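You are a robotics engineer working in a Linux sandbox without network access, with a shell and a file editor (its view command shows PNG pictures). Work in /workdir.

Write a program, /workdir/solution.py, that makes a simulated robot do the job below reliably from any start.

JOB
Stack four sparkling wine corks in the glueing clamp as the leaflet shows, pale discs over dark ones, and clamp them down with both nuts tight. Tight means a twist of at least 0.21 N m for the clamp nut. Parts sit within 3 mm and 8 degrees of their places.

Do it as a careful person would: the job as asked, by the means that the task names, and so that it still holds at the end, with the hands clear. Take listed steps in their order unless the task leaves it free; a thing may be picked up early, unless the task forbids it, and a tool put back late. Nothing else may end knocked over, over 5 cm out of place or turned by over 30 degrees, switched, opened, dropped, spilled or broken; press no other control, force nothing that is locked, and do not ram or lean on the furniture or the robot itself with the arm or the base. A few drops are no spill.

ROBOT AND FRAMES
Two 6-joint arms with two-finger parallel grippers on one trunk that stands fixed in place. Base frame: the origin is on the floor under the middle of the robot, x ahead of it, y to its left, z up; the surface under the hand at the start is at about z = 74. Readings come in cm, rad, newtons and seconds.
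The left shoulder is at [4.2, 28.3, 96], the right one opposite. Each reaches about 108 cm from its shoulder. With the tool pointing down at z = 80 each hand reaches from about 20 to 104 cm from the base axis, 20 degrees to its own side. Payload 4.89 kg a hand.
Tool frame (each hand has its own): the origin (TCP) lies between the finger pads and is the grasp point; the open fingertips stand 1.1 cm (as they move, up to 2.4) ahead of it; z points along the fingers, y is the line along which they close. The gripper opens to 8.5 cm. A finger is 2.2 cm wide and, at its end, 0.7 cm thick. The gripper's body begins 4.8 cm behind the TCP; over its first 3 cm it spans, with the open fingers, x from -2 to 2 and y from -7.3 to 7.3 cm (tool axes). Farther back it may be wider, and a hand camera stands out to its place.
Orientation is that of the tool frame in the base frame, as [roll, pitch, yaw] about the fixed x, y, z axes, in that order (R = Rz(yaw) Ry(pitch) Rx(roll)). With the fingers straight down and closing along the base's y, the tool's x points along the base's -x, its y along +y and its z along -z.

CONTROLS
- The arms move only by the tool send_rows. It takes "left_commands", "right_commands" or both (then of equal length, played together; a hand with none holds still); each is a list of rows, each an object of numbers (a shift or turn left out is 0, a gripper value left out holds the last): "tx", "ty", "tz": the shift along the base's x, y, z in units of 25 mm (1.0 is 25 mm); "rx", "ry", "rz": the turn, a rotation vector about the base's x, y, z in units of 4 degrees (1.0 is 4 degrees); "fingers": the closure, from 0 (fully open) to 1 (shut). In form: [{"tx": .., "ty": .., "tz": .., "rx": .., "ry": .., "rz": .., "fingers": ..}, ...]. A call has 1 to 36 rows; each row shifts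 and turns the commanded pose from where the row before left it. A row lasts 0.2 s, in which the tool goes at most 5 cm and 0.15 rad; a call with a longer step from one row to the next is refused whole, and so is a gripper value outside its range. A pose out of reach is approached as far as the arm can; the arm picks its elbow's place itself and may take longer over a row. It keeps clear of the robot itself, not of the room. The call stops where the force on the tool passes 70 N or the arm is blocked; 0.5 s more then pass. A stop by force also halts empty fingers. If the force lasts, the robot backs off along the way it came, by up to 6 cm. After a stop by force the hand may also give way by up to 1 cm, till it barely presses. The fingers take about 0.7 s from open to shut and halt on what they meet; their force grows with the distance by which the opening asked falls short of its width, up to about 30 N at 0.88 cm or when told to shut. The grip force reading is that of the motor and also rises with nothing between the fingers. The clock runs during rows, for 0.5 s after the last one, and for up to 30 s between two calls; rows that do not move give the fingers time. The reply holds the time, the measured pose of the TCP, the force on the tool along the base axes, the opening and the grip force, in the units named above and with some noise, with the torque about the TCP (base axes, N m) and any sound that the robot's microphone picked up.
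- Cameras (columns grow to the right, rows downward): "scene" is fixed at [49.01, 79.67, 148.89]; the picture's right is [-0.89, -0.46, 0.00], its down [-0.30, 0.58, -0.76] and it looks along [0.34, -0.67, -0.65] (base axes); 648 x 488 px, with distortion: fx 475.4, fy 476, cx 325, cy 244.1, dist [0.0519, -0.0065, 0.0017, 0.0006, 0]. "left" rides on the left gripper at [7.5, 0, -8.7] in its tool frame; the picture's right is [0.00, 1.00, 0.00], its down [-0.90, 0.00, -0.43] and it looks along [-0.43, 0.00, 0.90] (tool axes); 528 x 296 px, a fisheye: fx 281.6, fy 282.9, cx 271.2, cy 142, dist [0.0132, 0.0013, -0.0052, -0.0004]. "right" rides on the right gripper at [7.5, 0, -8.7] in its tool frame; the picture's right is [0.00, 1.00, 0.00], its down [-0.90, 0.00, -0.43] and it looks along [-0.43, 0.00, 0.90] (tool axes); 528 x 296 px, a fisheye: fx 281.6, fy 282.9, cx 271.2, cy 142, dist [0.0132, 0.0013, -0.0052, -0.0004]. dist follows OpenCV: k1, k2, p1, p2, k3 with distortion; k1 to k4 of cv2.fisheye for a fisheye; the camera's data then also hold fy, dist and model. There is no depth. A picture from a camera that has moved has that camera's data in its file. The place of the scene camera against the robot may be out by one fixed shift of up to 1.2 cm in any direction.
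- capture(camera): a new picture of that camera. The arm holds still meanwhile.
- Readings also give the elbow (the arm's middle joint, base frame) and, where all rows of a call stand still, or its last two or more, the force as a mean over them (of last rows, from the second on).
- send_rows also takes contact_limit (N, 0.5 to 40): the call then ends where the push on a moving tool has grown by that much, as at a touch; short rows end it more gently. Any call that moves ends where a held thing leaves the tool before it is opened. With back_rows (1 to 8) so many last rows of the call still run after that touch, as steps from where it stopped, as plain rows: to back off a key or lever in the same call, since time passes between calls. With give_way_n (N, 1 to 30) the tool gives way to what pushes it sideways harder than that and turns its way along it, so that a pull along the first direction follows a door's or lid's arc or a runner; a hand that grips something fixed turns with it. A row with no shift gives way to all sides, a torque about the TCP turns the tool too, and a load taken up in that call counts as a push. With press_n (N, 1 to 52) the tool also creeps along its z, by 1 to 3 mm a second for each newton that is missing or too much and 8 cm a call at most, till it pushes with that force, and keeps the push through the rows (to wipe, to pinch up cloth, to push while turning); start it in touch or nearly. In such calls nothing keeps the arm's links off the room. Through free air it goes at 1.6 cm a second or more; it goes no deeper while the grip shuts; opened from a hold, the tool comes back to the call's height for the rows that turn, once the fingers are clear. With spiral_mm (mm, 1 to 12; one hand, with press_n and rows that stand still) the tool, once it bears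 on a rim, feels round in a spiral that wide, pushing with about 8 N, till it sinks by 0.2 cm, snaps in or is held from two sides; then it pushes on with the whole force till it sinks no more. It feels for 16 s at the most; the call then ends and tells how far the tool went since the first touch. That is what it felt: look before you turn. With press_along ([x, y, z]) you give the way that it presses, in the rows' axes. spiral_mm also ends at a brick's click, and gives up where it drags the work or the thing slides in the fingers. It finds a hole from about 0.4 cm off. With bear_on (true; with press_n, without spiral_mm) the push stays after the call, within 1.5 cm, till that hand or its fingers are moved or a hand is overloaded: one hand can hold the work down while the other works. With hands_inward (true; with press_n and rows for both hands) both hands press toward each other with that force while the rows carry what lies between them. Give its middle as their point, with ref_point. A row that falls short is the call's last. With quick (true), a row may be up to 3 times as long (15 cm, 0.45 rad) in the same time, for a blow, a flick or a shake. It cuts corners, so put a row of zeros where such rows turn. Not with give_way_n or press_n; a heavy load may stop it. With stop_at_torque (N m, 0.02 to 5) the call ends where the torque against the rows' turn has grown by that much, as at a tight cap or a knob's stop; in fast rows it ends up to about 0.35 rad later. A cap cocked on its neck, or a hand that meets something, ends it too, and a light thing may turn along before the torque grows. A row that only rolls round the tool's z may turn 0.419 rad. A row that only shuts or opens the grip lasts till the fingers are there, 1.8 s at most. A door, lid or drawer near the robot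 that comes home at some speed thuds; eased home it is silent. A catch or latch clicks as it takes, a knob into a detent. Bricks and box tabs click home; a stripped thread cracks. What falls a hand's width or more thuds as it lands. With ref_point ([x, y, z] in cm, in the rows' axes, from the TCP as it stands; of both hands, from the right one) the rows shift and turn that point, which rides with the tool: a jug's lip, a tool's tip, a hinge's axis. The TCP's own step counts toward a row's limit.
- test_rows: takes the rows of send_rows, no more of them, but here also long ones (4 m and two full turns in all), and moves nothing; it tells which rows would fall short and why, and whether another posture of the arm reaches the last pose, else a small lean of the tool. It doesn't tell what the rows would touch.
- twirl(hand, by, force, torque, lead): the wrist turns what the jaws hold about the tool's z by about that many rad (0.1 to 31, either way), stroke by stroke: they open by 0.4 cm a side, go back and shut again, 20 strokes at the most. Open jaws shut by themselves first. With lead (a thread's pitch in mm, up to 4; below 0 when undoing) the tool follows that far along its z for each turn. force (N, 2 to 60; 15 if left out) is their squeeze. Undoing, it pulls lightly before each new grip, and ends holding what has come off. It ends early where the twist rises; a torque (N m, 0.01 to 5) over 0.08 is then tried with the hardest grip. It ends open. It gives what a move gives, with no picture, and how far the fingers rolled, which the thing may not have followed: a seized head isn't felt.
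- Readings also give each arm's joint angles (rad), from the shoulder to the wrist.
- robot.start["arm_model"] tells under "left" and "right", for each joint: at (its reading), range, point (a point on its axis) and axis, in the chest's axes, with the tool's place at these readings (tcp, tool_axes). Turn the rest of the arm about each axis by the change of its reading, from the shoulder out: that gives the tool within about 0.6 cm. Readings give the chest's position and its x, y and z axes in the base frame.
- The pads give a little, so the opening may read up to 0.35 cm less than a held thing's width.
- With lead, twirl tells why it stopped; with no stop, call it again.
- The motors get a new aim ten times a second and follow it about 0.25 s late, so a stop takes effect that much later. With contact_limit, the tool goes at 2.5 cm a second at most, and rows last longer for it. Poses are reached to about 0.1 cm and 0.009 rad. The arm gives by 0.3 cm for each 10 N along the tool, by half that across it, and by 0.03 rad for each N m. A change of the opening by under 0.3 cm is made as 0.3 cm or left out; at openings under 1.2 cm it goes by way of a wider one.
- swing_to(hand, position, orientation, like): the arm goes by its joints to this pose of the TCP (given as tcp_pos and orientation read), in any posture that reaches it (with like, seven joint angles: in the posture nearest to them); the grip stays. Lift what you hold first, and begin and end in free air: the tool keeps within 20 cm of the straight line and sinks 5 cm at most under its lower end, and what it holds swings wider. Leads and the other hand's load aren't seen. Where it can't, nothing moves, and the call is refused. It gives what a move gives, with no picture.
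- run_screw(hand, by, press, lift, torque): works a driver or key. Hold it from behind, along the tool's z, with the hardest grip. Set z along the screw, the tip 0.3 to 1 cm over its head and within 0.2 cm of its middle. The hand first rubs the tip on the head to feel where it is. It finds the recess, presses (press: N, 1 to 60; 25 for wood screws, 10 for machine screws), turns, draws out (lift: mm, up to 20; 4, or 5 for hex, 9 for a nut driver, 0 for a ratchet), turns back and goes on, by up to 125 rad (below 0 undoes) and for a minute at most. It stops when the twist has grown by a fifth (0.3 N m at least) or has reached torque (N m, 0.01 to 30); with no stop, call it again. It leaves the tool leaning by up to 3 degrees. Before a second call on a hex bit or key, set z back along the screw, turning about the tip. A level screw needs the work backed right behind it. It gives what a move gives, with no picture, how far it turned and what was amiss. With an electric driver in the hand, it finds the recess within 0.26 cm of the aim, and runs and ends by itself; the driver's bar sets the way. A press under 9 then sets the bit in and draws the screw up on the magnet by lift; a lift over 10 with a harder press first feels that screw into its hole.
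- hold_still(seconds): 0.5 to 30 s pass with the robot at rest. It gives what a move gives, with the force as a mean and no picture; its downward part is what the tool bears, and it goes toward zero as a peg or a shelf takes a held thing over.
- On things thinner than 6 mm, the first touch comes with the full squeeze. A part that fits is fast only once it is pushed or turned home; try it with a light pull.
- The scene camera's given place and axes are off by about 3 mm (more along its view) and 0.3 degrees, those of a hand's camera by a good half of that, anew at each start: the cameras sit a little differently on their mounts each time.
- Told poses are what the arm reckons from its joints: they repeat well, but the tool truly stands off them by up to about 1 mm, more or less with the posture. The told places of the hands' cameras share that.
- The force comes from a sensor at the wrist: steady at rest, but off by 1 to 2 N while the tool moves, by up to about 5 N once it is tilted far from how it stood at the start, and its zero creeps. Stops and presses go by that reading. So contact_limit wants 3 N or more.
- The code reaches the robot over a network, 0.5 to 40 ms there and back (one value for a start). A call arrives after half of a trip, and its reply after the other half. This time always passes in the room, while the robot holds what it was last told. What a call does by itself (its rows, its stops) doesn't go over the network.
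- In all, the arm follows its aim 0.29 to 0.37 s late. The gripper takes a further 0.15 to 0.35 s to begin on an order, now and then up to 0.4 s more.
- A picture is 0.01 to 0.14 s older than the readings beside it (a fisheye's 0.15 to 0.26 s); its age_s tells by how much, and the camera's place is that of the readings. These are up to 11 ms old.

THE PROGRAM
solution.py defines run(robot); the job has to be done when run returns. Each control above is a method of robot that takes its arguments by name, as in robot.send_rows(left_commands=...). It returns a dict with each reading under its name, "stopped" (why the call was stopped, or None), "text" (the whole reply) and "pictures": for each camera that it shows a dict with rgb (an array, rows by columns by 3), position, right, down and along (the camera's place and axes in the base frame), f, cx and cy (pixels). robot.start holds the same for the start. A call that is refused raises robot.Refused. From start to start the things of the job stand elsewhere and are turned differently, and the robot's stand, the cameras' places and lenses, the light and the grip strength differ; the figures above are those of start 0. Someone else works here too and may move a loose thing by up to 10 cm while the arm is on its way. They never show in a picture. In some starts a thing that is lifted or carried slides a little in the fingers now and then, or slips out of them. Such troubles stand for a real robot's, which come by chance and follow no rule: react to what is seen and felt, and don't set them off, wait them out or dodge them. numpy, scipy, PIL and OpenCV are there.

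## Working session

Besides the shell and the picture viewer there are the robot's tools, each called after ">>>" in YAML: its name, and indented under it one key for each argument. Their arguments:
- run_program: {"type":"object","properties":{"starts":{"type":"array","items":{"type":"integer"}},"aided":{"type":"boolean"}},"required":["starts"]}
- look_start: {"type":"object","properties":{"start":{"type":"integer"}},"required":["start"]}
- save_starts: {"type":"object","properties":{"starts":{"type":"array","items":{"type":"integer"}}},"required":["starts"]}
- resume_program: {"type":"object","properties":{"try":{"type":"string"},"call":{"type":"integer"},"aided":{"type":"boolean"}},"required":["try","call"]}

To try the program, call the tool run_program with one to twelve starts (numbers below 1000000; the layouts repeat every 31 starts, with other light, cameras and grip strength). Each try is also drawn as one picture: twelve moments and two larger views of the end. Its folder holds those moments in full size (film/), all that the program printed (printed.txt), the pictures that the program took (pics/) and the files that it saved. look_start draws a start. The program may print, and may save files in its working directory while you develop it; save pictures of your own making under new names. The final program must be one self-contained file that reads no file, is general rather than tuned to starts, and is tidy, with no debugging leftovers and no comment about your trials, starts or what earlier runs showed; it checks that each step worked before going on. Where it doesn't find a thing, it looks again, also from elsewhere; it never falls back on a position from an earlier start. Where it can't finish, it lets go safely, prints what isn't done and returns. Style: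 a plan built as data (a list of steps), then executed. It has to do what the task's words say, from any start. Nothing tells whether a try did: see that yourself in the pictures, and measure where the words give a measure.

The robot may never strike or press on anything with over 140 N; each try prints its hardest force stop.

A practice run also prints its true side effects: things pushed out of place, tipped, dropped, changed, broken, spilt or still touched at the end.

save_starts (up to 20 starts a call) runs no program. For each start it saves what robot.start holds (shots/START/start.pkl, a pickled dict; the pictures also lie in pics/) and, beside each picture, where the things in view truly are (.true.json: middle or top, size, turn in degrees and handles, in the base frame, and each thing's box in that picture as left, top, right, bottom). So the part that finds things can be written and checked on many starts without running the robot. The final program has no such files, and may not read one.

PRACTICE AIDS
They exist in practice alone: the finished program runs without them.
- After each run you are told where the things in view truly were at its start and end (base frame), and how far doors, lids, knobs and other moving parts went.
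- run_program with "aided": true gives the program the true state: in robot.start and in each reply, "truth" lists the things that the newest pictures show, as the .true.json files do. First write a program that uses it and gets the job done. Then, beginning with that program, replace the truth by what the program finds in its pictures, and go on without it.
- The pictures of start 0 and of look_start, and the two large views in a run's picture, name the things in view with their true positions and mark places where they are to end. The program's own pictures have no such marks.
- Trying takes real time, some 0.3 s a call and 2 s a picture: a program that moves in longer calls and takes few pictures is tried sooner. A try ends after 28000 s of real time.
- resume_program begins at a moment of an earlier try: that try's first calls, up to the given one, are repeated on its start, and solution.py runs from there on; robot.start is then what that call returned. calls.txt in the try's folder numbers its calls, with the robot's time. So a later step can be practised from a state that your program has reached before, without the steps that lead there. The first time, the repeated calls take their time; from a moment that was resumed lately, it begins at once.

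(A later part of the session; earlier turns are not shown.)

>>> run_program:
  starts: [40,44,45,46,47,48,50,52,53,55,56,57]
  aided: true

```text
start 40: the program ran to its end; ended at 1295 s after 488 calls; force stops 0; side effects: none; picture: runs/027_start40/film.png
truly, at the start (base frame, cm): clamp base middle [79.6, 7.2, 79.5], turned -177.0 degrees; cork body middle [86.1, 40.8, 76.2], turned -72.0 degrees; dark cork disc middle [81.6, -16.7, 76.1], turned -106.0 degrees; pale cork disc middle [75.5, -14.9, 76.1], turned -106.0 degrees; press pad middle [89.0, 16.3, 75.2], turned -66.0 degrees; cork body middle [83.8, 47.6, 76.2], turned -72.0 degrees; dark cork disc middle [80.0, -22.1, 76.1], turned -106.0 degrees; pale cork disc middle [73.9, -20.2, 76.1], turned -106.0 degrees; press pad middle [76.2, -2.9, 75.2], turned 175.0 degrees; cork body middle [79.6, 38.7, 76.2], turned -72.0 degrees; dark cork disc middle [78.4, -27.4, 76.1], turned -106.0 degrees; pale cork disc middle [72.3, -25.6, 76.1], turned -106.0 degrees; press pad middle [85.7, -43.8, 75.2], turned 175.0 degrees; cork body middle [77.4, 45.5, 76.2], turned -72.0 degrees; dark cork disc middle [76.9, -32.8, 76.1], turned -106.0 degrees; pale cork disc middle [70.7, -31.0, 76.1], turned -106.0 degrees
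truly, at the end (base frame, cm): clamp base middle [78.2, 6.9, 79.5], turned -156.0 degrees; cork body middle [80.8, 8.0, 77.2], turned -67.0 degrees; pale cork disc middle [85.9, 10.3, 79.9], turned -102.0 degrees; press pad middle [85.9, 10.3, 81.4], turned -63.0 degrees; cork body middle [85.9, 10.3, 77.2], turned -68.0 degrees; dark cork disc middle [75.7, 5.7, 79.3], turned -102.0 degrees; pale cork disc middle [75.7, 5.7, 79.8], turned -102.0 degrees; press pad middle [80.8, 8.0, 81.3], turned 179.0 degrees; cork body middle [70.6, 3.4, 77.2], turned -67.0 degrees; dark cork disc middle [70.6, 3.4, 79.3], turned -102.0 degrees; pale cork disc middle [70.6, 3.4, 79.8], turned -102.0 degrees; press pad middle [70.6, 3.4, 81.3], turned -90.0 degrees; cork body middle [75.7, 5.7, 77.2], turned -67.0 degrees; pale cork disc middle [80.8, 8.0, 79.9], turned -72.0 degrees; press pad middle [75.7, 5.7, 81.3], turned 3.0 degrees; clamp bar middle [78.3, 6.8, 83.1], turned -156.0 degrees
set a nut on stud 1: the fingers did not shut on the nut
Done: four corks are stacked and both nuts are tight.
calls 488 clock 1295.2 shots 104

start 44: the program ran to its end; ended at 1375 s after 461 calls; force stops 0; side effects: none; picture: runs/027_start44/film.png
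truly, at the start (base frame, cm): clamp base middle [83.0, 10.0, 79.5], turned -90.0 degrees; cork body middle [91.2, 38.8, 76.2], turned -92.0 degrees; dark cork disc middle [72.5, -13.9, 76.1], turned -83.0 degrees; pale cork disc middle [66.1, -14.7, 76.1], turned -83.0 degrees; press pad middle [99.6, -26.2, 75.2], turned -64.0 degrees; cork body middle [91.4, 46.0, 76.2], turned -92.0 degrees; dark cork disc middle [73.2, -19.5, 76.1], turned -83.0 degrees; pale cork disc middle [66.8, -20.2, 76.1], turned -83.0 degrees; press pad middle [97.4, 0.6, 75.2], turned -130.0 degrees; cork body middle [84.4, 39.0, 76.2], turned -92.0 degrees; dark cork disc middle [73.9, -25.0, 76.1], turned -83.0 degrees; pale cork disc middle [67.5, -25.8, 76.1], turned -83.0 degrees; press pad middle [93.7, -19.1, 75.2], turned -79.0 degrees; cork body middle [84.6, 46.2, 76.2], turned -92.0 degrees; dark cork disc middle [74.6, -30.6, 76.1], turned -83.0 degrees; pale cork disc middle [68.2, -31.4, 76.1], turned -83.0 degrees
truly, at the end (base frame, cm): clamp base middle [83.0, 10.0, 79.5], turned -90.0 degrees; cork body middle [83.0, 1.6, 77.2], turned -91.0 degrees; dark cork disc middle [83.0, 18.4, 79.3], turned -83.0 degrees; pale cork disc middle [83.0, 18.4, 79.9], turned -85.0 degrees; press pad middle [83.0, 12.8, 81.4], turned 6.0 degrees; cork body middle [83.0, 12.8, 77.2], turned -92.0 degrees; dark cork disc middle [83.0, 12.8, 79.3], turned -83.0 degrees; pale cork disc middle [83.0, 12.8, 79.9], turned -84.0 degrees; press pad middle [83.1, 18.4, 81.4], turned -180.0 degrees; cork body middle [83.0, 7.2, 77.2], turned -92.0 degrees; dark cork disc middle [83.0, 1.6, 79.3], turned -83.0 degrees; pale cork disc middle [83.0, 1.6, 79.9], turned -89.0 degrees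; press pad middle [83.0, 7.2, 81.4], turned -68.0 degrees; cork body middle [83.0, 18.4, 77.2], turned -80.0 degrees; dark cork disc middle [83.0, 7.2, 79.3], turned 18.0 degrees; pale cork disc middle [83.0, 7.2, 79.9], turned 165.0 degrees
put a body into cage 1: the fingers did not shut on the body
Done: four corks are stacked and both nuts are tight.
calls 461 clock 1375.3 shots 96

start 45: the program ran to its end; ended at 1156 s after 393 calls; force stops 0; side effects: none; picture: runs/027_start45/film.png
truly, at the start (base frame, cm): clamp base middle [81.0, 14.3, 79.5], turned -79.0 degrees; cork body middle [87.2, 38.0, 76.2], turned -103.0 degrees; dark cork disc middle [80.2, -12.7, 76.1], turned -91.0 degrees; pale cork disc middle [73.8, -12.6, 76.1], turned -91.0 degrees; press pad middle [65.8, 1.7, 75.2], turned 115.0 degrees; cork body middle [88.8, 45.1, 76.2], turned -103.0 degrees; dark cork disc middle [80.1, -18.3, 76.1], turned -91.0 degrees; pale cork disc middle [73.7, -18.2, 76.1], turned -91.0 degrees; press pad middle [66.9, -11.6, 75.2], turned 76.0 degrees; cork body middle [80.6, 39.6, 76.2], turned -103.0 degrees; dark cork disc middle [80.0, -23.9, 76.1], turned -91.0 degrees; pale cork disc middle [73.6, -23.8, 76.1], turned -91.0 degrees; press pad middle [64.2, -24.7, 75.2], turned -114.0 degrees; cork body middle [82.2, 46.6, 76.2], turned -103.0 degrees; dark cork disc middle [79.9, -29.5, 76.1], turned -91.0 degrees; pale cork disc middle [73.5, -29.4, 76.1], turned -91.0 degrees
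truly, at the end (base frame, cm): clamp base middle [81.0, 14.3, 79.5], turned -79.0 degrees; cork body middle [82.5, 6.1, 77.2], turned -100.0 degrees; dark cork disc middle [79.4, 22.6, 79.3], turned -98.0 degrees; pale cork disc middle [79.4, 22.6, 79.9], turned -90.0 degrees; press pad middle [79.4, 22.6, 81.4], turned 117.0 degrees; cork body middle [80.4, 17.1, 77.2], turned -104.0 degrees; dark cork disc middle [80.4, 17.1, 79.3], turned -93.0 degrees; pale cork disc middle [80.4, 17.1, 79.9], turned -98.0 degrees; press pad middle [81.5, 11.6, 81.3], turned 77.0 degrees; cork body middle [81.5, 11.6, 77.2], turned -104.0 degrees; dark cork disc middle [81.5, 11.6, 79.3], turned -120.0 degrees; pale cork disc middle [81.5, 11.6, 79.8], turned -117.0 degrees; press pad middle [82.5, 6.1, 81.3], turned -118.0 degrees; cork body middle [79.4, 22.6, 77.2], turned -102.0 degrees; dark cork disc middle [82.5, 6.1, 79.3], turned -91.0 degrees; pale cork disc middle [82.6, 6.1, 79.8], turned -91.0 degrees
Done: four corks are stacked and both nuts are tight.
calls 393 clock 1156.3 shots 78

start 46: the program ran to its end; ended at 1223 s after 428 calls; force stops 0; side effects: none; picture: runs/027_start46/film.png
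truly, at the start (base frame, cm): clamp base middle [82.6, 11.4, 79.5], turned -91.0 degrees; cork body middle [78.1, 42.6, 76.2], turned -102.0 degrees; dark cork disc middle [81.2, -15.2, 76.1], turned -111.0 degrees; pale cork disc middle [75.3, -12.9, 76.1], turned -111.0 degrees; press pad middle [78.4, -38.5, 75.2], turned -33.0 degrees; cork body middle [79.7, 49.6, 76.2], turned -102.0 degrees; dark cork disc middle [79.2, -20.4, 76.1], turned -111.0 degrees; pale cork disc middle [73.3, -18.1, 76.1], turned -111.0 degrees; press pad middle [99.5, 19.5, 75.2], turned 170.0 degrees; cork body middle [71.5, 44.1, 76.2], turned -102.0 degrees; dark cork disc middle [77.2, -25.6, 76.1], turned -111.0 degrees; pale cork disc middle [71.3, -23.3, 76.1], turned -111.0 degrees; press pad middle [100.3, 3.6, 75.2], turned 0.0 degrees; cork body middle [73.0, 51.1, 76.2], turned -102.0 degrees; dark cork disc middle [75.2, -30.9, 76.1], turned -111.0 degrees; pale cork disc middle [69.3, -28.6, 76.1], turned -111.0 degrees
truly, at the end (base frame, cm): clamp base middle [82.6, 11.4, 79.5], turned -91.0 degrees; cork body middle [82.4, 2.9, 77.2], turned -105.0 degrees; dark cork disc middle [82.8, 19.7, 79.3], turned -162.0 degrees; pale cork disc middle [82.8, 19.7, 79.8], turned -110.0 degrees; press pad middle [82.5, 8.6, 81.4], turned 125.0 degrees; cork body middle [82.7, 14.1, 77.2], turned -104.0 degrees; dark cork disc middle [82.6, 14.2, 79.3], turned -131.0 degrees; pale cork disc middle [82.6, 14.1, 79.9], turned -110.0 degrees; press pad middle [82.7, 19.8, 81.3], turned 129.0 degrees; cork body middle [82.6, 8.6, 77.2], turned -104.0 degrees; dark cork disc middle [82.5, 3.0, 79.3], turned -106.0 degrees; pale cork disc middle [82.6, 8.6, 79.9], turned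 -125.0 degrees; press pad middle [82.7, 14.1, 81.3], turned -51.0 degrees; cork body middle [82.8, 19.7, 77.2], turned -104.0 degrees; dark cork disc middle [82.6, 8.6, 79.3], turned -12.0 degrees; pale cork disc middle [82.5, 2.9, 79.9], turned -110.0 degrees
put a pad into cage 4: the part slipped out of the fingers
Done: four corks are stacked and both nuts are tight.
calls 428 clock 1223.1 shots 91

start 47: the program ran to its end; ended at 1259 s after 456 calls; force stops 0; side effects: none; picture: runs/027_start47/film.png
truly, at the start (base frame, cm): clamp base middle [96.9, 9.7, 79.5], turned 100.0 degrees; cork body middle [78.9, 38.7, 76.2], turned -74.0 degrees; dark cork disc middle [78.2, -13.6, 76.1], turned -81.0 degrees; pale cork disc middle [71.9, -14.6, 76.1], turned -81.0 degrees; press pad middle [78.7, 8.8, 75.2], turned -143.0 degrees; cork body middle [76.9, 45.6, 76.2], turned -74.0 degrees; dark cork disc middle [79.1, -19.1, 76.1], turned -81.0 degrees; pale cork disc middle [72.8, -20.1, 76.1], turned -81.0 degrees; press pad middle [91.4, -34.5, 75.2], turned 69.0 degrees; cork body middle [72.3, 36.9, 76.2], turned -74.0 degrees; dark cork disc middle [80.1, -24.6, 76.1], turned -81.0 degrees; pale cork disc middle [73.7, -25.7, 76.1], turned -81.0 degrees; press pad middle [92.4, -18.8, 75.2], turned -165.0 degrees; cork body middle [70.4, 43.8, 76.2], turned -74.0 degrees; dark cork disc middle [81.0, -30.1, 76.1], turned -81.0 degrees; pale cork disc middle [74.7, -31.2, 76.1], turned -81.0 degrees
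truly, at the end (base frame, cm): clamp base middle [88.8, 6.7, 79.5], turned 83.0 degrees; cork body middle [89.1, 9.5, 77.2], turned -82.0 degrees; dark cork disc middle [89.8, 15.1, 79.3], turned -79.0 degrees; pale cork disc middle [89.8, 15.1, 79.9], turned -79.0 degrees; press pad middle [89.9, 15.0, 81.4], turned -140.0 degrees; cork body middle [89.9, 15.0, 77.2], turned -72.0 degrees; dark cork disc middle [89.1, 9.5, 79.3], turned -98.0 degrees; pale cork disc middle [89.1, 9.5, 79.9], turned -78.0 degrees; press pad middle [88.5, 4.0, 81.4], turned -178.0 degrees; cork body middle [87.7, -1.6, 77.2], turned -71.0 degrees; dark cork disc middle [87.8, -1.6, 79.3], turned -78.0 degrees; pale cork disc middle [88.5, 4.0, 79.9], turned -97.0 degrees; press pad middle [87.7, -1.6, 81.3], turned -163.0 degrees; cork body middle [88.4, 3.9, 77.2], turned -74.0 degrees; dark cork disc middle [88.5, 3.9, 79.3], turned 0.0 degrees; pale cork disc middle [87.8, -1.6, 79.8], turned 23.0 degrees
put a body into cage 2: the fingers did not shut on the body
Done: four corks are stacked and both nuts are tight.
calls 456 clock 1259.3 shots 99

start 48: the program ran to its end; ended at 1141 s after 393 calls; force stops 0; side effects: none; picture: runs/027_start48/film.png
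truly, at the start (base frame, cm): clamp base middle [87.7, 3.6, 79.5], turned 88.0 degrees; cork body middle [75.4, 37.6, 76.2], turned -117.0 degrees; dark cork disc middle [78.0, -15.4, 76.1], turned -96.0 degrees; pale cork disc middle [71.6, -14.8, 76.1], turned -96.0 degrees; press pad middle [75.4, 9.8, 75.2], turned -28.0 degrees; cork body middle [78.6, 44.0, 76.2], turned -117.0 degrees; dark cork disc middle [77.4, -21.0, 76.1], turned -96.0 degrees; pale cork disc middle [71.0, -20.4, 76.1], turned -96.0 degrees; press pad middle [63.4, -23.4, 75.2], turned 100.0 degrees; cork body middle [69.3, 40.7, 76.2], turned -117.0 degrees; dark cork disc middle [76.9, -26.6, 76.1], turned -96.0 degrees; pale cork disc middle [70.5, -26.0, 76.1], turned -96.0 degrees; press pad middle [97.2, -1.3, 75.2], turned 144.0 degrees; cork body middle [72.6, 47.1, 76.2], turned -117.0 degrees; dark cork disc middle [76.3, -32.2, 76.1], turned -96.0 degrees; pale cork disc middle [70.0, -31.5, 76.1], turned -96.0 degrees
truly, at the end (base frame, cm): clamp base middle [87.8, 3.6, 79.5], turned 88.0 degrees; cork body middle [87.5, -4.8, 77.2], turned -118.0 degrees; dark cork disc middle [88.0, 11.9, 79.3], turned -109.0 degrees; pale cork disc middle [88.0, 11.9, 79.9], turned -96.0 degrees; press pad middle [88.1, 12.0, 81.4], turned -30.0 degrees; cork body middle [87.8, 6.3, 77.2], turned -118.0 degrees; dark cork disc middle [87.9, 6.4, 79.3], turned -109.0 degrees; pale cork disc middle [87.8, 6.3, 79.9], turned -91.0 degrees; press pad middle [87.9, 6.4, 81.3], turned 98.0 degrees; cork body middle [87.7, 0.8, 77.2], turned -108.0 degrees; dark cork disc middle [87.5, -4.8, 79.2], turned -95.0 degrees; pale cork disc middle [87.5, -4.8, 79.8], turned -94.0 degrees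; press pad middle [87.7, 0.8, 81.3], turned -137.0 degrees; cork body middle [88.0, 12.0, 77.2], turned -119.0 degrees; dark cork disc middle [87.7, 0.8, 79.3], turned 15.0 degrees; pale cork disc middle [87.7, 0.8, 79.8], turned 1.0 degrees
Done: four corks are stacked and both nuts are tight.
calls 393 clock 1141.3 shots 78

start 50: the program ran to its end; ended at 1225 s after 444 calls; force stops 0; side effects: none; picture: runs/027_start50/film.png
truly, at the start (base frame, cm): clamp base middle [92.3, 10.7, 79.5], turned -58.0 degrees; cork body middle [87.0, 42.4, 76.2], turned -71.0 degrees; dark cork disc middle [72.1, -14.3, 76.1], turned -75.0 degrees; pale cork disc middle [65.9, -15.9, 76.1], turned -75.0 degrees; press pad middle [77.4, 13.7, 75.2], turned 113.0 degrees; cork body middle [84.7, 49.3, 76.2], turned -71.0 degrees; dark cork disc middle [73.5, -19.7, 76.1], turned -75.0 degrees; pale cork disc middle [67.4, -21.3, 76.1], turned -75.0 degrees; press pad middle [91.8, -19.9, 75.2], turned -114.0 degrees; cork body middle [80.6, 40.3, 76.2], turned -71.0 degrees; dark cork disc middle [75.0, -25.1, 76.1], turned -75.0 degrees; pale cork disc middle [68.8, -26.8, 76.1], turned -75.0 degrees; press pad middle [96.7, -41.6, 75.2], turned -43.0 degrees; cork body middle [78.3, 47.1, 76.2], turned -71.0 degrees; dark cork disc middle [76.4, -30.5, 76.1], turned -75.0 degrees; pale cork disc middle [70.2, -32.2, 76.1], turned -75.0 degrees
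truly, at the end (base frame, cm): clamp base middle [85.2, 7.8, 79.5], turned -81.0 degrees; cork body middle [85.6, 5.0, 77.2], turned -72.0 degrees; dark cork disc middle [83.8, 16.1, 79.3], turned -79.0 degrees; pale cork disc middle [83.8, 16.1, 79.9], turned -78.0 degrees; press pad middle [83.8, 16.1, 81.4], turned 112.0 degrees; cork body middle [83.8, 16.1, 77.2], turned -72.0 degrees; dark cork disc middle [84.7, 10.5, 79.3], turned -79.0 degrees; pale cork disc middle [84.7, 10.5, 79.9], turned -79.0 degrees; press pad middle [86.5, -0.5, 81.3], turned -115.0 degrees; cork body middle [86.5, -0.5, 77.2], turned -72.0 degrees; dark cork disc middle [86.6, -0.5, 79.2], turned -78.0 degrees; pale cork disc middle [85.6, 5.0, 79.8], turned -78.0 degrees; press pad middle [84.7, 10.6, 81.3], turned 127.0 degrees; cork body middle [84.7, 10.5, 77.2], turned -72.0 degrees; dark cork disc middle [85.6, 5.0, 79.3], turned -167.0 degrees; pale cork disc middle [86.6, -0.5, 79.8], turned 173.0 degrees
Done: four corks are stacked and both nuts are tight.
calls 444 clock 1224.6 shots 91

start 52: the program ran to its end; ended at 1466 s after 508 calls; force stops 0; side effects: none; picture: runs/027_start52/film.png
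truly, at the start (base frame, cm): clamp base middle [92.0, 15.0, 79.5], turned -92.0 degrees; cork body middle [83.6, 42.9, 76.2], turned -90.0 degrees; dark cork disc middle [77.4, -17.5, 76.1], turned -87.0 degrees; pale cork disc middle [71.0, -17.8, 76.1], turned -87.0 degrees; press pad middle [87.1, -31.7, 75.2], turned 28.0 degrees; cork body middle [83.5, 50.1, 76.2], turned -90.0 degrees; dark cork disc middle [77.6, -23.1, 76.1], turned -87.0 degrees; pale cork disc middle [71.2, -23.3, 76.1], turned -87.0 degrees; press pad middle [100.8, -4.0, 75.2], turned -30.0 degrees; cork body middle [76.8, 42.9, 76.2], turned -90.0 degrees; dark cork disc middle [77.9, -28.6, 76.1], turned -87.0 degrees; pale cork disc middle [71.5, -28.9, 76.1], turned -87.0 degrees; press pad middle [85.5, -4.9, 75.2], turned -74.0 degrees; cork body middle [76.7, 50.1, 76.2], turned -90.0 degrees; dark cork disc middle [78.1, -34.2, 76.1], turned -87.0 degrees; pale cork disc middle [71.8, -34.5, 76.1], turned -87.0 degrees
truly, at the end (base frame, cm): clamp base middle [89.2, 16.0, 79.5], turned -105.0 degrees; cork body middle [88.5, 13.3, 77.2], turned -87.0 degrees; dark cork disc middle [91.5, 24.1, 79.3], turned -122.0 degrees; pale cork disc middle [91.4, 24.2, 79.8], turned -85.0 degrees; press pad middle [87.0, 8.0, 81.4], turned 114.0 degrees; cork body middle [91.4, 24.1, 77.2], turned -85.0 degrees; dark cork disc middle [90.0, 18.7, 79.3], turned -122.0 degrees; pale cork disc middle [89.9, 18.7, 79.8], turned -104.0 degrees; press pad middle [88.5, 13.3, 81.3], turned 6.0 degrees; cork body middle [87.0, 7.9, 77.2], turned -86.0 degrees; dark cork disc middle [88.5, 13.4, 79.3], turned -142.0 degrees; pale cork disc middle [88.5, 13.4, 79.9], turned -112.0 degrees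; press pad middle [91.4, 24.2, 81.3], turned -79.0 degrees; cork body middle [89.9, 18.7, 77.2], turned -85.0 degrees; dark cork disc middle [87.0, 7.9, 79.3], turned -106.0 degrees; pale cork disc middle [87.0, 7.9, 79.9], turned -142.0 degrees
bring the clamp within reach: the fingers did not shut on the pad
Done: four corks are stacked and both nuts are tight.
calls 508 clock 1465.8 shots 107

start 53: the program ran to its end; ended at 1168 s after 406 calls; force stops 0; side effects: none; picture: runs/027_start53/film.png
truly, at the start (base frame, cm): clamp base middle [78.2, 12.0, 79.5], turned -93.0 degrees; cork body middle [82.0, 43.4, 76.2], turned -97.0 degrees; dark cork disc middle [80.4, -15.4, 76.1], turned -90.0 degrees; pale cork disc middle [74.0, -15.4, 76.1], turned -90.0 degrees; press pad middle [93.8, 13.4, 75.2], turned -132.0 degrees; cork body middle [82.9, 50.6, 76.2], turned -97.0 degrees; dark cork disc middle [80.4, -21.0, 76.1], turned -90.0 degrees; pale cork disc middle [74.0, -21.0, 76.1], turned -90.0 degrees; press pad middle [89.0, -22.8, 75.2], turned -82.0 degrees; cork body middle [75.3, 44.3, 76.2], turned -97.0 degrees; dark cork disc middle [80.4, -26.6, 76.1], turned -90.0 degrees; pale cork disc middle [74.0, -26.6, 76.1], turned -90.0 degrees; press pad middle [87.7, 3.4, 75.2], turned -178.0 degrees; cork body middle [76.2, 51.4, 76.2], turned -97.0 degrees; dark cork disc middle [80.3, -32.2, 76.1], turned -90.0 degrees; pale cork disc middle [73.9, -32.2, 76.1], turned -90.0 degrees
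truly, at the end (base frame, cm): clamp base middle [78.2, 12.0, 79.5], turned -93.0 degrees; cork body middle [77.8, 3.6, 77.2], turned -98.0 degrees; dark cork disc middle [78.6, 20.4, 79.3], turned -145.0 degrees; pale cork disc middle [78.6, 20.3, 79.9], turned -93.0 degrees; press pad middle [78.6, 20.4, 81.4], turned -164.0 degrees; cork body middle [78.3, 14.8, 77.2], turned -100.0 degrees; dark cork disc middle [78.0, 9.2, 79.3], turned -92.0 degrees; pale cork disc middle [78.1, 9.2, 79.8], turned -93.0 degrees; press pad middle [77.8, 3.6, 81.3], turned -85.0 degrees; cork body middle [78.1, 9.2, 77.2], turned -99.0 degrees; dark cork disc middle [77.8, 3.6, 79.3], turned -93.0 degrees; pale cork disc middle [77.8, 3.6, 79.8], turned -93.0 degrees; press pad middle [78.3, 14.7, 81.3], turned 179.0 degrees; cork body middle [78.6, 20.4, 77.2], turned -101.0 degrees; dark cork disc middle [78.3, 14.8, 79.3], turned 28.0 degrees; pale cork disc middle [78.3, 14.8, 79.9], turned 29.0 degrees
Done: four corks are stacked and both nuts are tight.
calls 406 clock 1168.4 shots 80

start 55: the program ran to its end; ended at 2607 s after 1150 calls; force stops 0; side effects: none; picture: runs/027_start55/film.png
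truly, at the start (base frame, cm): clamp base middle [94.3, 8.4, 79.5], turned -75.0 degrees; cork body middle [89.1, 42.5, 76.2], turned -122.0 degrees; dark cork disc middle [80.5, -19.1, 76.1], turned -119.0 degrees; pale cork disc middle [74.9, -16.0, 76.1], turned -119.0 degrees; press pad middle [95.7, -20.5, 75.2], turned 47.0 degrees; cork body middle [92.9, 48.6, 76.2], turned -122.0 degrees; dark cork disc middle [77.8, -24.0, 76.1], turned -119.0 degrees; pale cork disc middle [72.2, -20.9, 76.1], turned -119.0 degrees; press pad middle [92.0, -43.7, 75.2], turned 107.0 degrees; cork body middle [83.3, 46.1, 76.2], turned -122.0 degrees; dark cork disc middle [75.1, -28.9, 76.1], turned -119.0 degrees; pale cork disc middle [69.5, -25.8, 76.1], turned -119.0 degrees; press pad middle [82.4, 0.2, 75.2], turned -175.0 degrees; cork body middle [87.1, 52.2, 76.2], turned -122.0 degrees; dark cork disc middle [72.4, -33.8, 76.1], turned -119.0 degrees; pale cork disc middle [66.8, -30.7, 76.1], turned -119.0 degrees
truly, at the end (base frame, cm): clamp base middle [87.8, 6.9, 79.5], turned -91.0 degrees; cork body middle [87.7, 4.1, 77.2], turned -93.0 degrees; dark cork disc middle [87.7, 4.2, 79.3], turned -56.0 degrees; pale cork disc middle [88.0, 15.3, 79.8], turned -109.0 degrees; press pad middle [87.7, 4.1, 81.4], turned 56.0 degrees; cork body middle [87.9, 9.8, 77.2], turned -124.0 degrees; dark cork disc middle [88.0, 15.3, 79.3], turned 10.0 degrees; pale cork disc middle [87.9, 9.7, 79.9], turned -133.0 degrees; press pad middle [87.8, 9.7, 81.3], turned -91.0 degrees; cork body middle [87.6, -1.5, 77.2], turned -127.0 degrees; dark cork disc middle [87.6, -1.5, 79.3], turned 155.0 degrees; pale cork disc middle [87.7, 4.1, 79.9], turned -116.0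 degrees; press pad middle [87.9, 15.3, 81.3], turned -176.0 degrees; cork body middle [88.0, 15.3, 77.2], turned -124.0 degrees; dark cork disc middle [87.9, 9.7, 79.3], turned -149.0 degrees; pale cork disc middle [87.6, -1.4, 79.9], turned 1.0 degrees
bring the clamp within reach: the part slipped out of the fingers
put a body into cage 3: the fingers did not shut on the body
put a dark disc into cage 1: the dark disc is not where it was
put a dark disc into cage 2: the dark disc is not where it was
put a dark disc into cage 3: the fallen dark disc is out of reach
put a dark disc into cage 3: the fingers did not shut on the dark disc
put a dark disc into cage 3: the fingers did not shut on the dark disc
put a dark disc into cage 3: the fallen dark disc is out of reach
put a dark disc into cage 4: the dark disc is not where it was
run nut 1 down: the bar does not lie on the pads
run nut 1 down: the bar does not lie on the pads
run nut 1 down: the bar does not lie on the pads
run nut 1 down: the bar does not lie on the pads
run nut 1 down: the bar does not lie on the pads
Done: four corks are stacked and both nuts are tight.
calls 1150 clock 2607.5 shots 304

start 56: the program ran to its end; ended at 1341 s after 483 calls; force stops 0; side effects: none; picture: runs/027_start56/film.png
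truly, at the start (base frame, cm): clamp base middle [91.0, 5.4, 79.5], turned -83.0 degrees; cork body middle [75.0, 40.0, 76.2], turned -108.0 degrees; dark cork disc middle [82.2, -19.2, 76.1], turned -105.0 degrees; pale cork disc middle [76.0, -17.6, 76.1], turned -105.0 degrees; press pad middle [100.3, -17.0, 75.2], turned -4.0 degrees; cork body middle [77.2, 46.9, 76.2], turned -108.0 degrees; dark cork disc middle [80.8, -24.7, 76.1], turned -105.0 degrees; pale cork disc middle [74.6, -23.0, 76.1], turned -105.0 degrees; press pad middle [63.4, -27.1, 75.2], turned 114.0 degrees; cork body middle [68.5, 42.1, 76.2], turned -108.0 degrees; dark cork disc middle [79.4, -30.1, 76.1], turned -105.0 degrees; pale cork disc middle [73.2, -28.5, 76.1], turned -105.0 degrees; press pad middle [90.7, -31.1, 75.2], turned 62.0 degrees; cork body middle [70.7, 49.0, 76.2], turned -108.0 degrees; dark cork disc middle [77.9, -35.5, 76.1], turned -105.0 degrees; pale cork disc middle [71.8, -33.9, 76.1], turned -105.0 degrees
truly, at the end (base frame, cm): clamp base middle [89.4, 3.6, 79.5], turned -92.0 degrees; cork body middle [89.2, -4.8, 77.2], turned -110.0 degrees; dark cork disc middle [89.5, 6.4, 79.3], turned -146.0 degrees; pale cork disc middle [89.6, 12.0, 79.8], turned -108.0 degrees; press pad middle [89.3, 0.8, 81.4], turned 54.0 degrees; cork body middle [89.5, 6.4, 77.2], turned -109.0 degrees; dark cork disc middle [89.2, -4.8, 79.3], turned -109.0 degrees; pale cork disc middle [89.5, 6.4, 79.9], turned -147.0 degrees; press pad middle [89.4, 6.4, 81.3], turned 112.0 degrees; cork body middle [89.3, 0.8, 77.2], turned -109.0 degrees; dark cork disc middle [89.3, 0.8, 79.3], turned -17.0 degrees; pale cork disc middle [89.3, 0.8, 79.9], turned -127.0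 degrees; press pad middle [89.2, -4.8, 81.4], turned 171.0 degrees; cork body middle [89.6, 12.0, 77.2], turned -31.0 degrees; dark cork disc middle [89.6, 12.0, 79.3], turned -107.0 degrees; pale cork disc middle [89.2, -4.8, 79.9], turned 45.0 degrees
put a body into cage 1: the fingers met something on their way down to the body
Done: four corks are stacked and both nuts are tight.
calls 483 clock 1340.9 shots 103

start 57: the program ran to its end; ended at 1431 s after 533 calls; force stops 0; side effects: none; picture: runs/027_start57/film.png
truly, at the start (base frame, cm): clamp base middle [84.4, 12.0, 79.5], turned -90.0 degrees; cork body middle [89.3, 43.4, 76.2], turned -85.0 degrees; dark cork disc middle [76.2, -13.2, 76.1], turned -74.0 degrees; pale cork disc middle [70.0, -14.9, 76.1], turned -74.0 degrees; press pad middle [78.3, -41.3, 75.2], turned -30.0 degrees; cork body middle [88.7, 50.5, 76.2], turned -85.0 degrees; dark cork disc middle [77.7, -18.6, 76.1], turned -74.0 degrees; pale cork disc middle [71.5, -20.3, 76.1], turned -74.0 degrees; press pad middle [71.6, 7.4, 75.2], turned 45.0 degrees; cork body middle [82.5, 42.8, 76.2], turned -85.0 degrees; dark cork disc middle [79.2, -24.0, 76.1], turned -74.0 degrees; pale cork disc middle [73.0, -25.7, 76.1], turned -74.0 degrees; press pad middle [66.7, -3.9, 75.2], turned 90.0 degrees; cork body middle [81.9, 50.0, 76.2], turned -85.0 degrees; dark cork disc middle [80.7, -29.4, 76.1], turned -74.0 degrees; pale cork disc middle [74.5, -31.1, 76.1], turned -74.0 degrees
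truly, at the end (base frame, cm): clamp base middle [85.8, 17.2, 79.5], turned -92.0 degrees; cork body middle [85.7, 14.4, 77.2], turned -64.0 degrees; dark cork disc middle [86.0, 25.6, 79.3], turned -73.0 degrees; pale cork disc middle [86.0, 25.6, 79.8], turned -73.0 degrees; press pad middle [85.7, 14.4, 81.4], turned -41.0 degrees; cork body middle [86.1, 25.6, 77.2], turned -89.0 degrees; dark cork disc middle [85.8, 20.0, 79.3], turned -114.0 degrees; pale cork disc middle [85.8, 20.0, 79.9], turned -74.0 degrees; press pad middle [86.0, 25.6, 81.3], turned 33.0 degrees; cork body middle [85.5, 8.8, 77.2], turned -86.0 degrees; dark cork disc middle [85.5, 8.9, 79.3], turned -71.0 degrees; pale cork disc middle [85.7, 14.4, 79.9], turned -115.0 degrees; press pad middle [85.8, 20.0, 81.3], turned 78.0 degrees; cork body middle [85.8, 20.0, 77.2], turned -87.0 degrees; dark cork disc middle [85.7, 14.4, 79.3], turned -165.0 degrees; pale cork disc middle [85.5, 8.8, 79.9], turned -89.0 degrees
put a body into cage 3: the body is not where it was
put a pale disc into cage 4: the base is not where it was
Done: four corks are stacked and both nuts are tight.
calls 533 clock 1430.7 shots 118
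```

```bash
cd /workdir && wc -l src/*.py && ls
```

```text
  236 src/a_head.py
  103 src/b_tool.py
   89 src/c_view.py
   97 src/d_fit.py
  322 src/e_survey.py
  140 src/f_reach.py
  166 src/g_hand.py
  300 src/h_plan.py
  417 src/i_job.py
 1870 total
dev
pics
runs
shots
solution.py
src
start0
tmp
```

```bash
cd /workdir && python3 dev/sum.py '\*\*' 027_start55 027_start57 027_start56 | cut -c1-220 | head -120
```

```text
== 027_start55
bring the clamp within reach@34: base move [-6. -1.] -24.0 [Part(kind='pad', p=array([82.38, 0.25, 74. ]), tilt=0.0, yaw=0.0)] [(12.8, 0), (-12.8, 22)] P(0.8,1.0,0.75,d0.12) <l1 slide<bring_wi 80.8S> <r22 slide<bring_wi 
body3@143: P(0.75,1.0,0.93,d0.12) **the fingers did not shut on the body** inspect body [90.27 48.7 ] -> body [90.26 48.84 74.4 ] 0 0.21 0.78 survey [] gauge -2.8 79.1 2.52 gauge -2.8 76.4 2.52 P(0.74,1.0,0.91,d0.18) sho
dark1@209: P(0.71,1.0,0.16,d0.13) **the dark disc is not where it was** inspect dark disc [72.96 1.32] -> dark disc [73.29 1.79 74. ] 20 104.5 0.41 inspect dark disc [69.79 28.48] -> dark disc [69.75 28.75 74. ] 20 108.1
dark2@275: P(0.76,1.0,0.25,d0.06) **the dark disc is not where it was** inspect dark disc [69.93 28.52] -> dark disc [69.63 28.71 74. ] 20 38.51 0.43 inspect dark disc [73.41 1.81] -> dark disc [73.38 1.3 74. ] 20 98.31 
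dark3@340: **the fallen dark disc is out of reach** **the fallen dark disc is out of reach** inspect dark disc [73.11 1.33] -> dark disc [73.36 1.32 75.2 ] 0 0.21 0.38 inspect dark disc [69.94 28.48] -> dark disc [69.66 
dark4@679: P(0.31,1.0,0.36,d0.34) **the dark disc is not where it was** inspect dark disc [ 79.54 -28.33] -> dark disc [ 79.44 -28.27 75.8 ] 0 -7.02 0.8 survey [] gauge -8.4 79.7 2.52 gauge -8.4 79.0 2.52 P(0.8,1.0,0.82,
run nut 1 down@860: gap 12.8 86.02 0.16 **the bar does not lie on the pads** survey [] gap 12.8 85.99 0.15 **the bar does not lie on the pads** survey [] gap 12.8 86.01 0.19 **the bar does not lie on the pads** survey []
== 027_start57
body3@59: P(0.1,0.0,0.16,d0.55) **the body is not where it was** inspect body [86.6 52.06] -> body [86.56 52.09 74.4 ] 0 0.17 0.8 survey [] gauge -2.8 79.1 2.51 gauge -2.8 76.4 2.51 P(0.79,1.0,0.94,d0.02) short 0.05 
pale4@198: P(0.93,1.0,0.85,d0.94) bas2(0.0,90.87) **the base is not where it was** inspect pale disc [ 73.94 -31.45] -> pale disc [ 73.9 -31.53 75.8 ] 0 0.93 0.89 survey [] gauge -8.4 80.3 2.48 gauge -8.4 79.6 2.48 P(0.9
== 027_start56
body1@72: P(0.75,1.0,0.97,d0.02) <l0 feel<take<fetc 80.22S> **the fingers met something on their way down to the body** inspect body [73.29 47.23] -> body [73.31 47.22 74.4 ] 0 0.47 0.78 survey [] gauge 8.4 79.1 2.52 gau
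```

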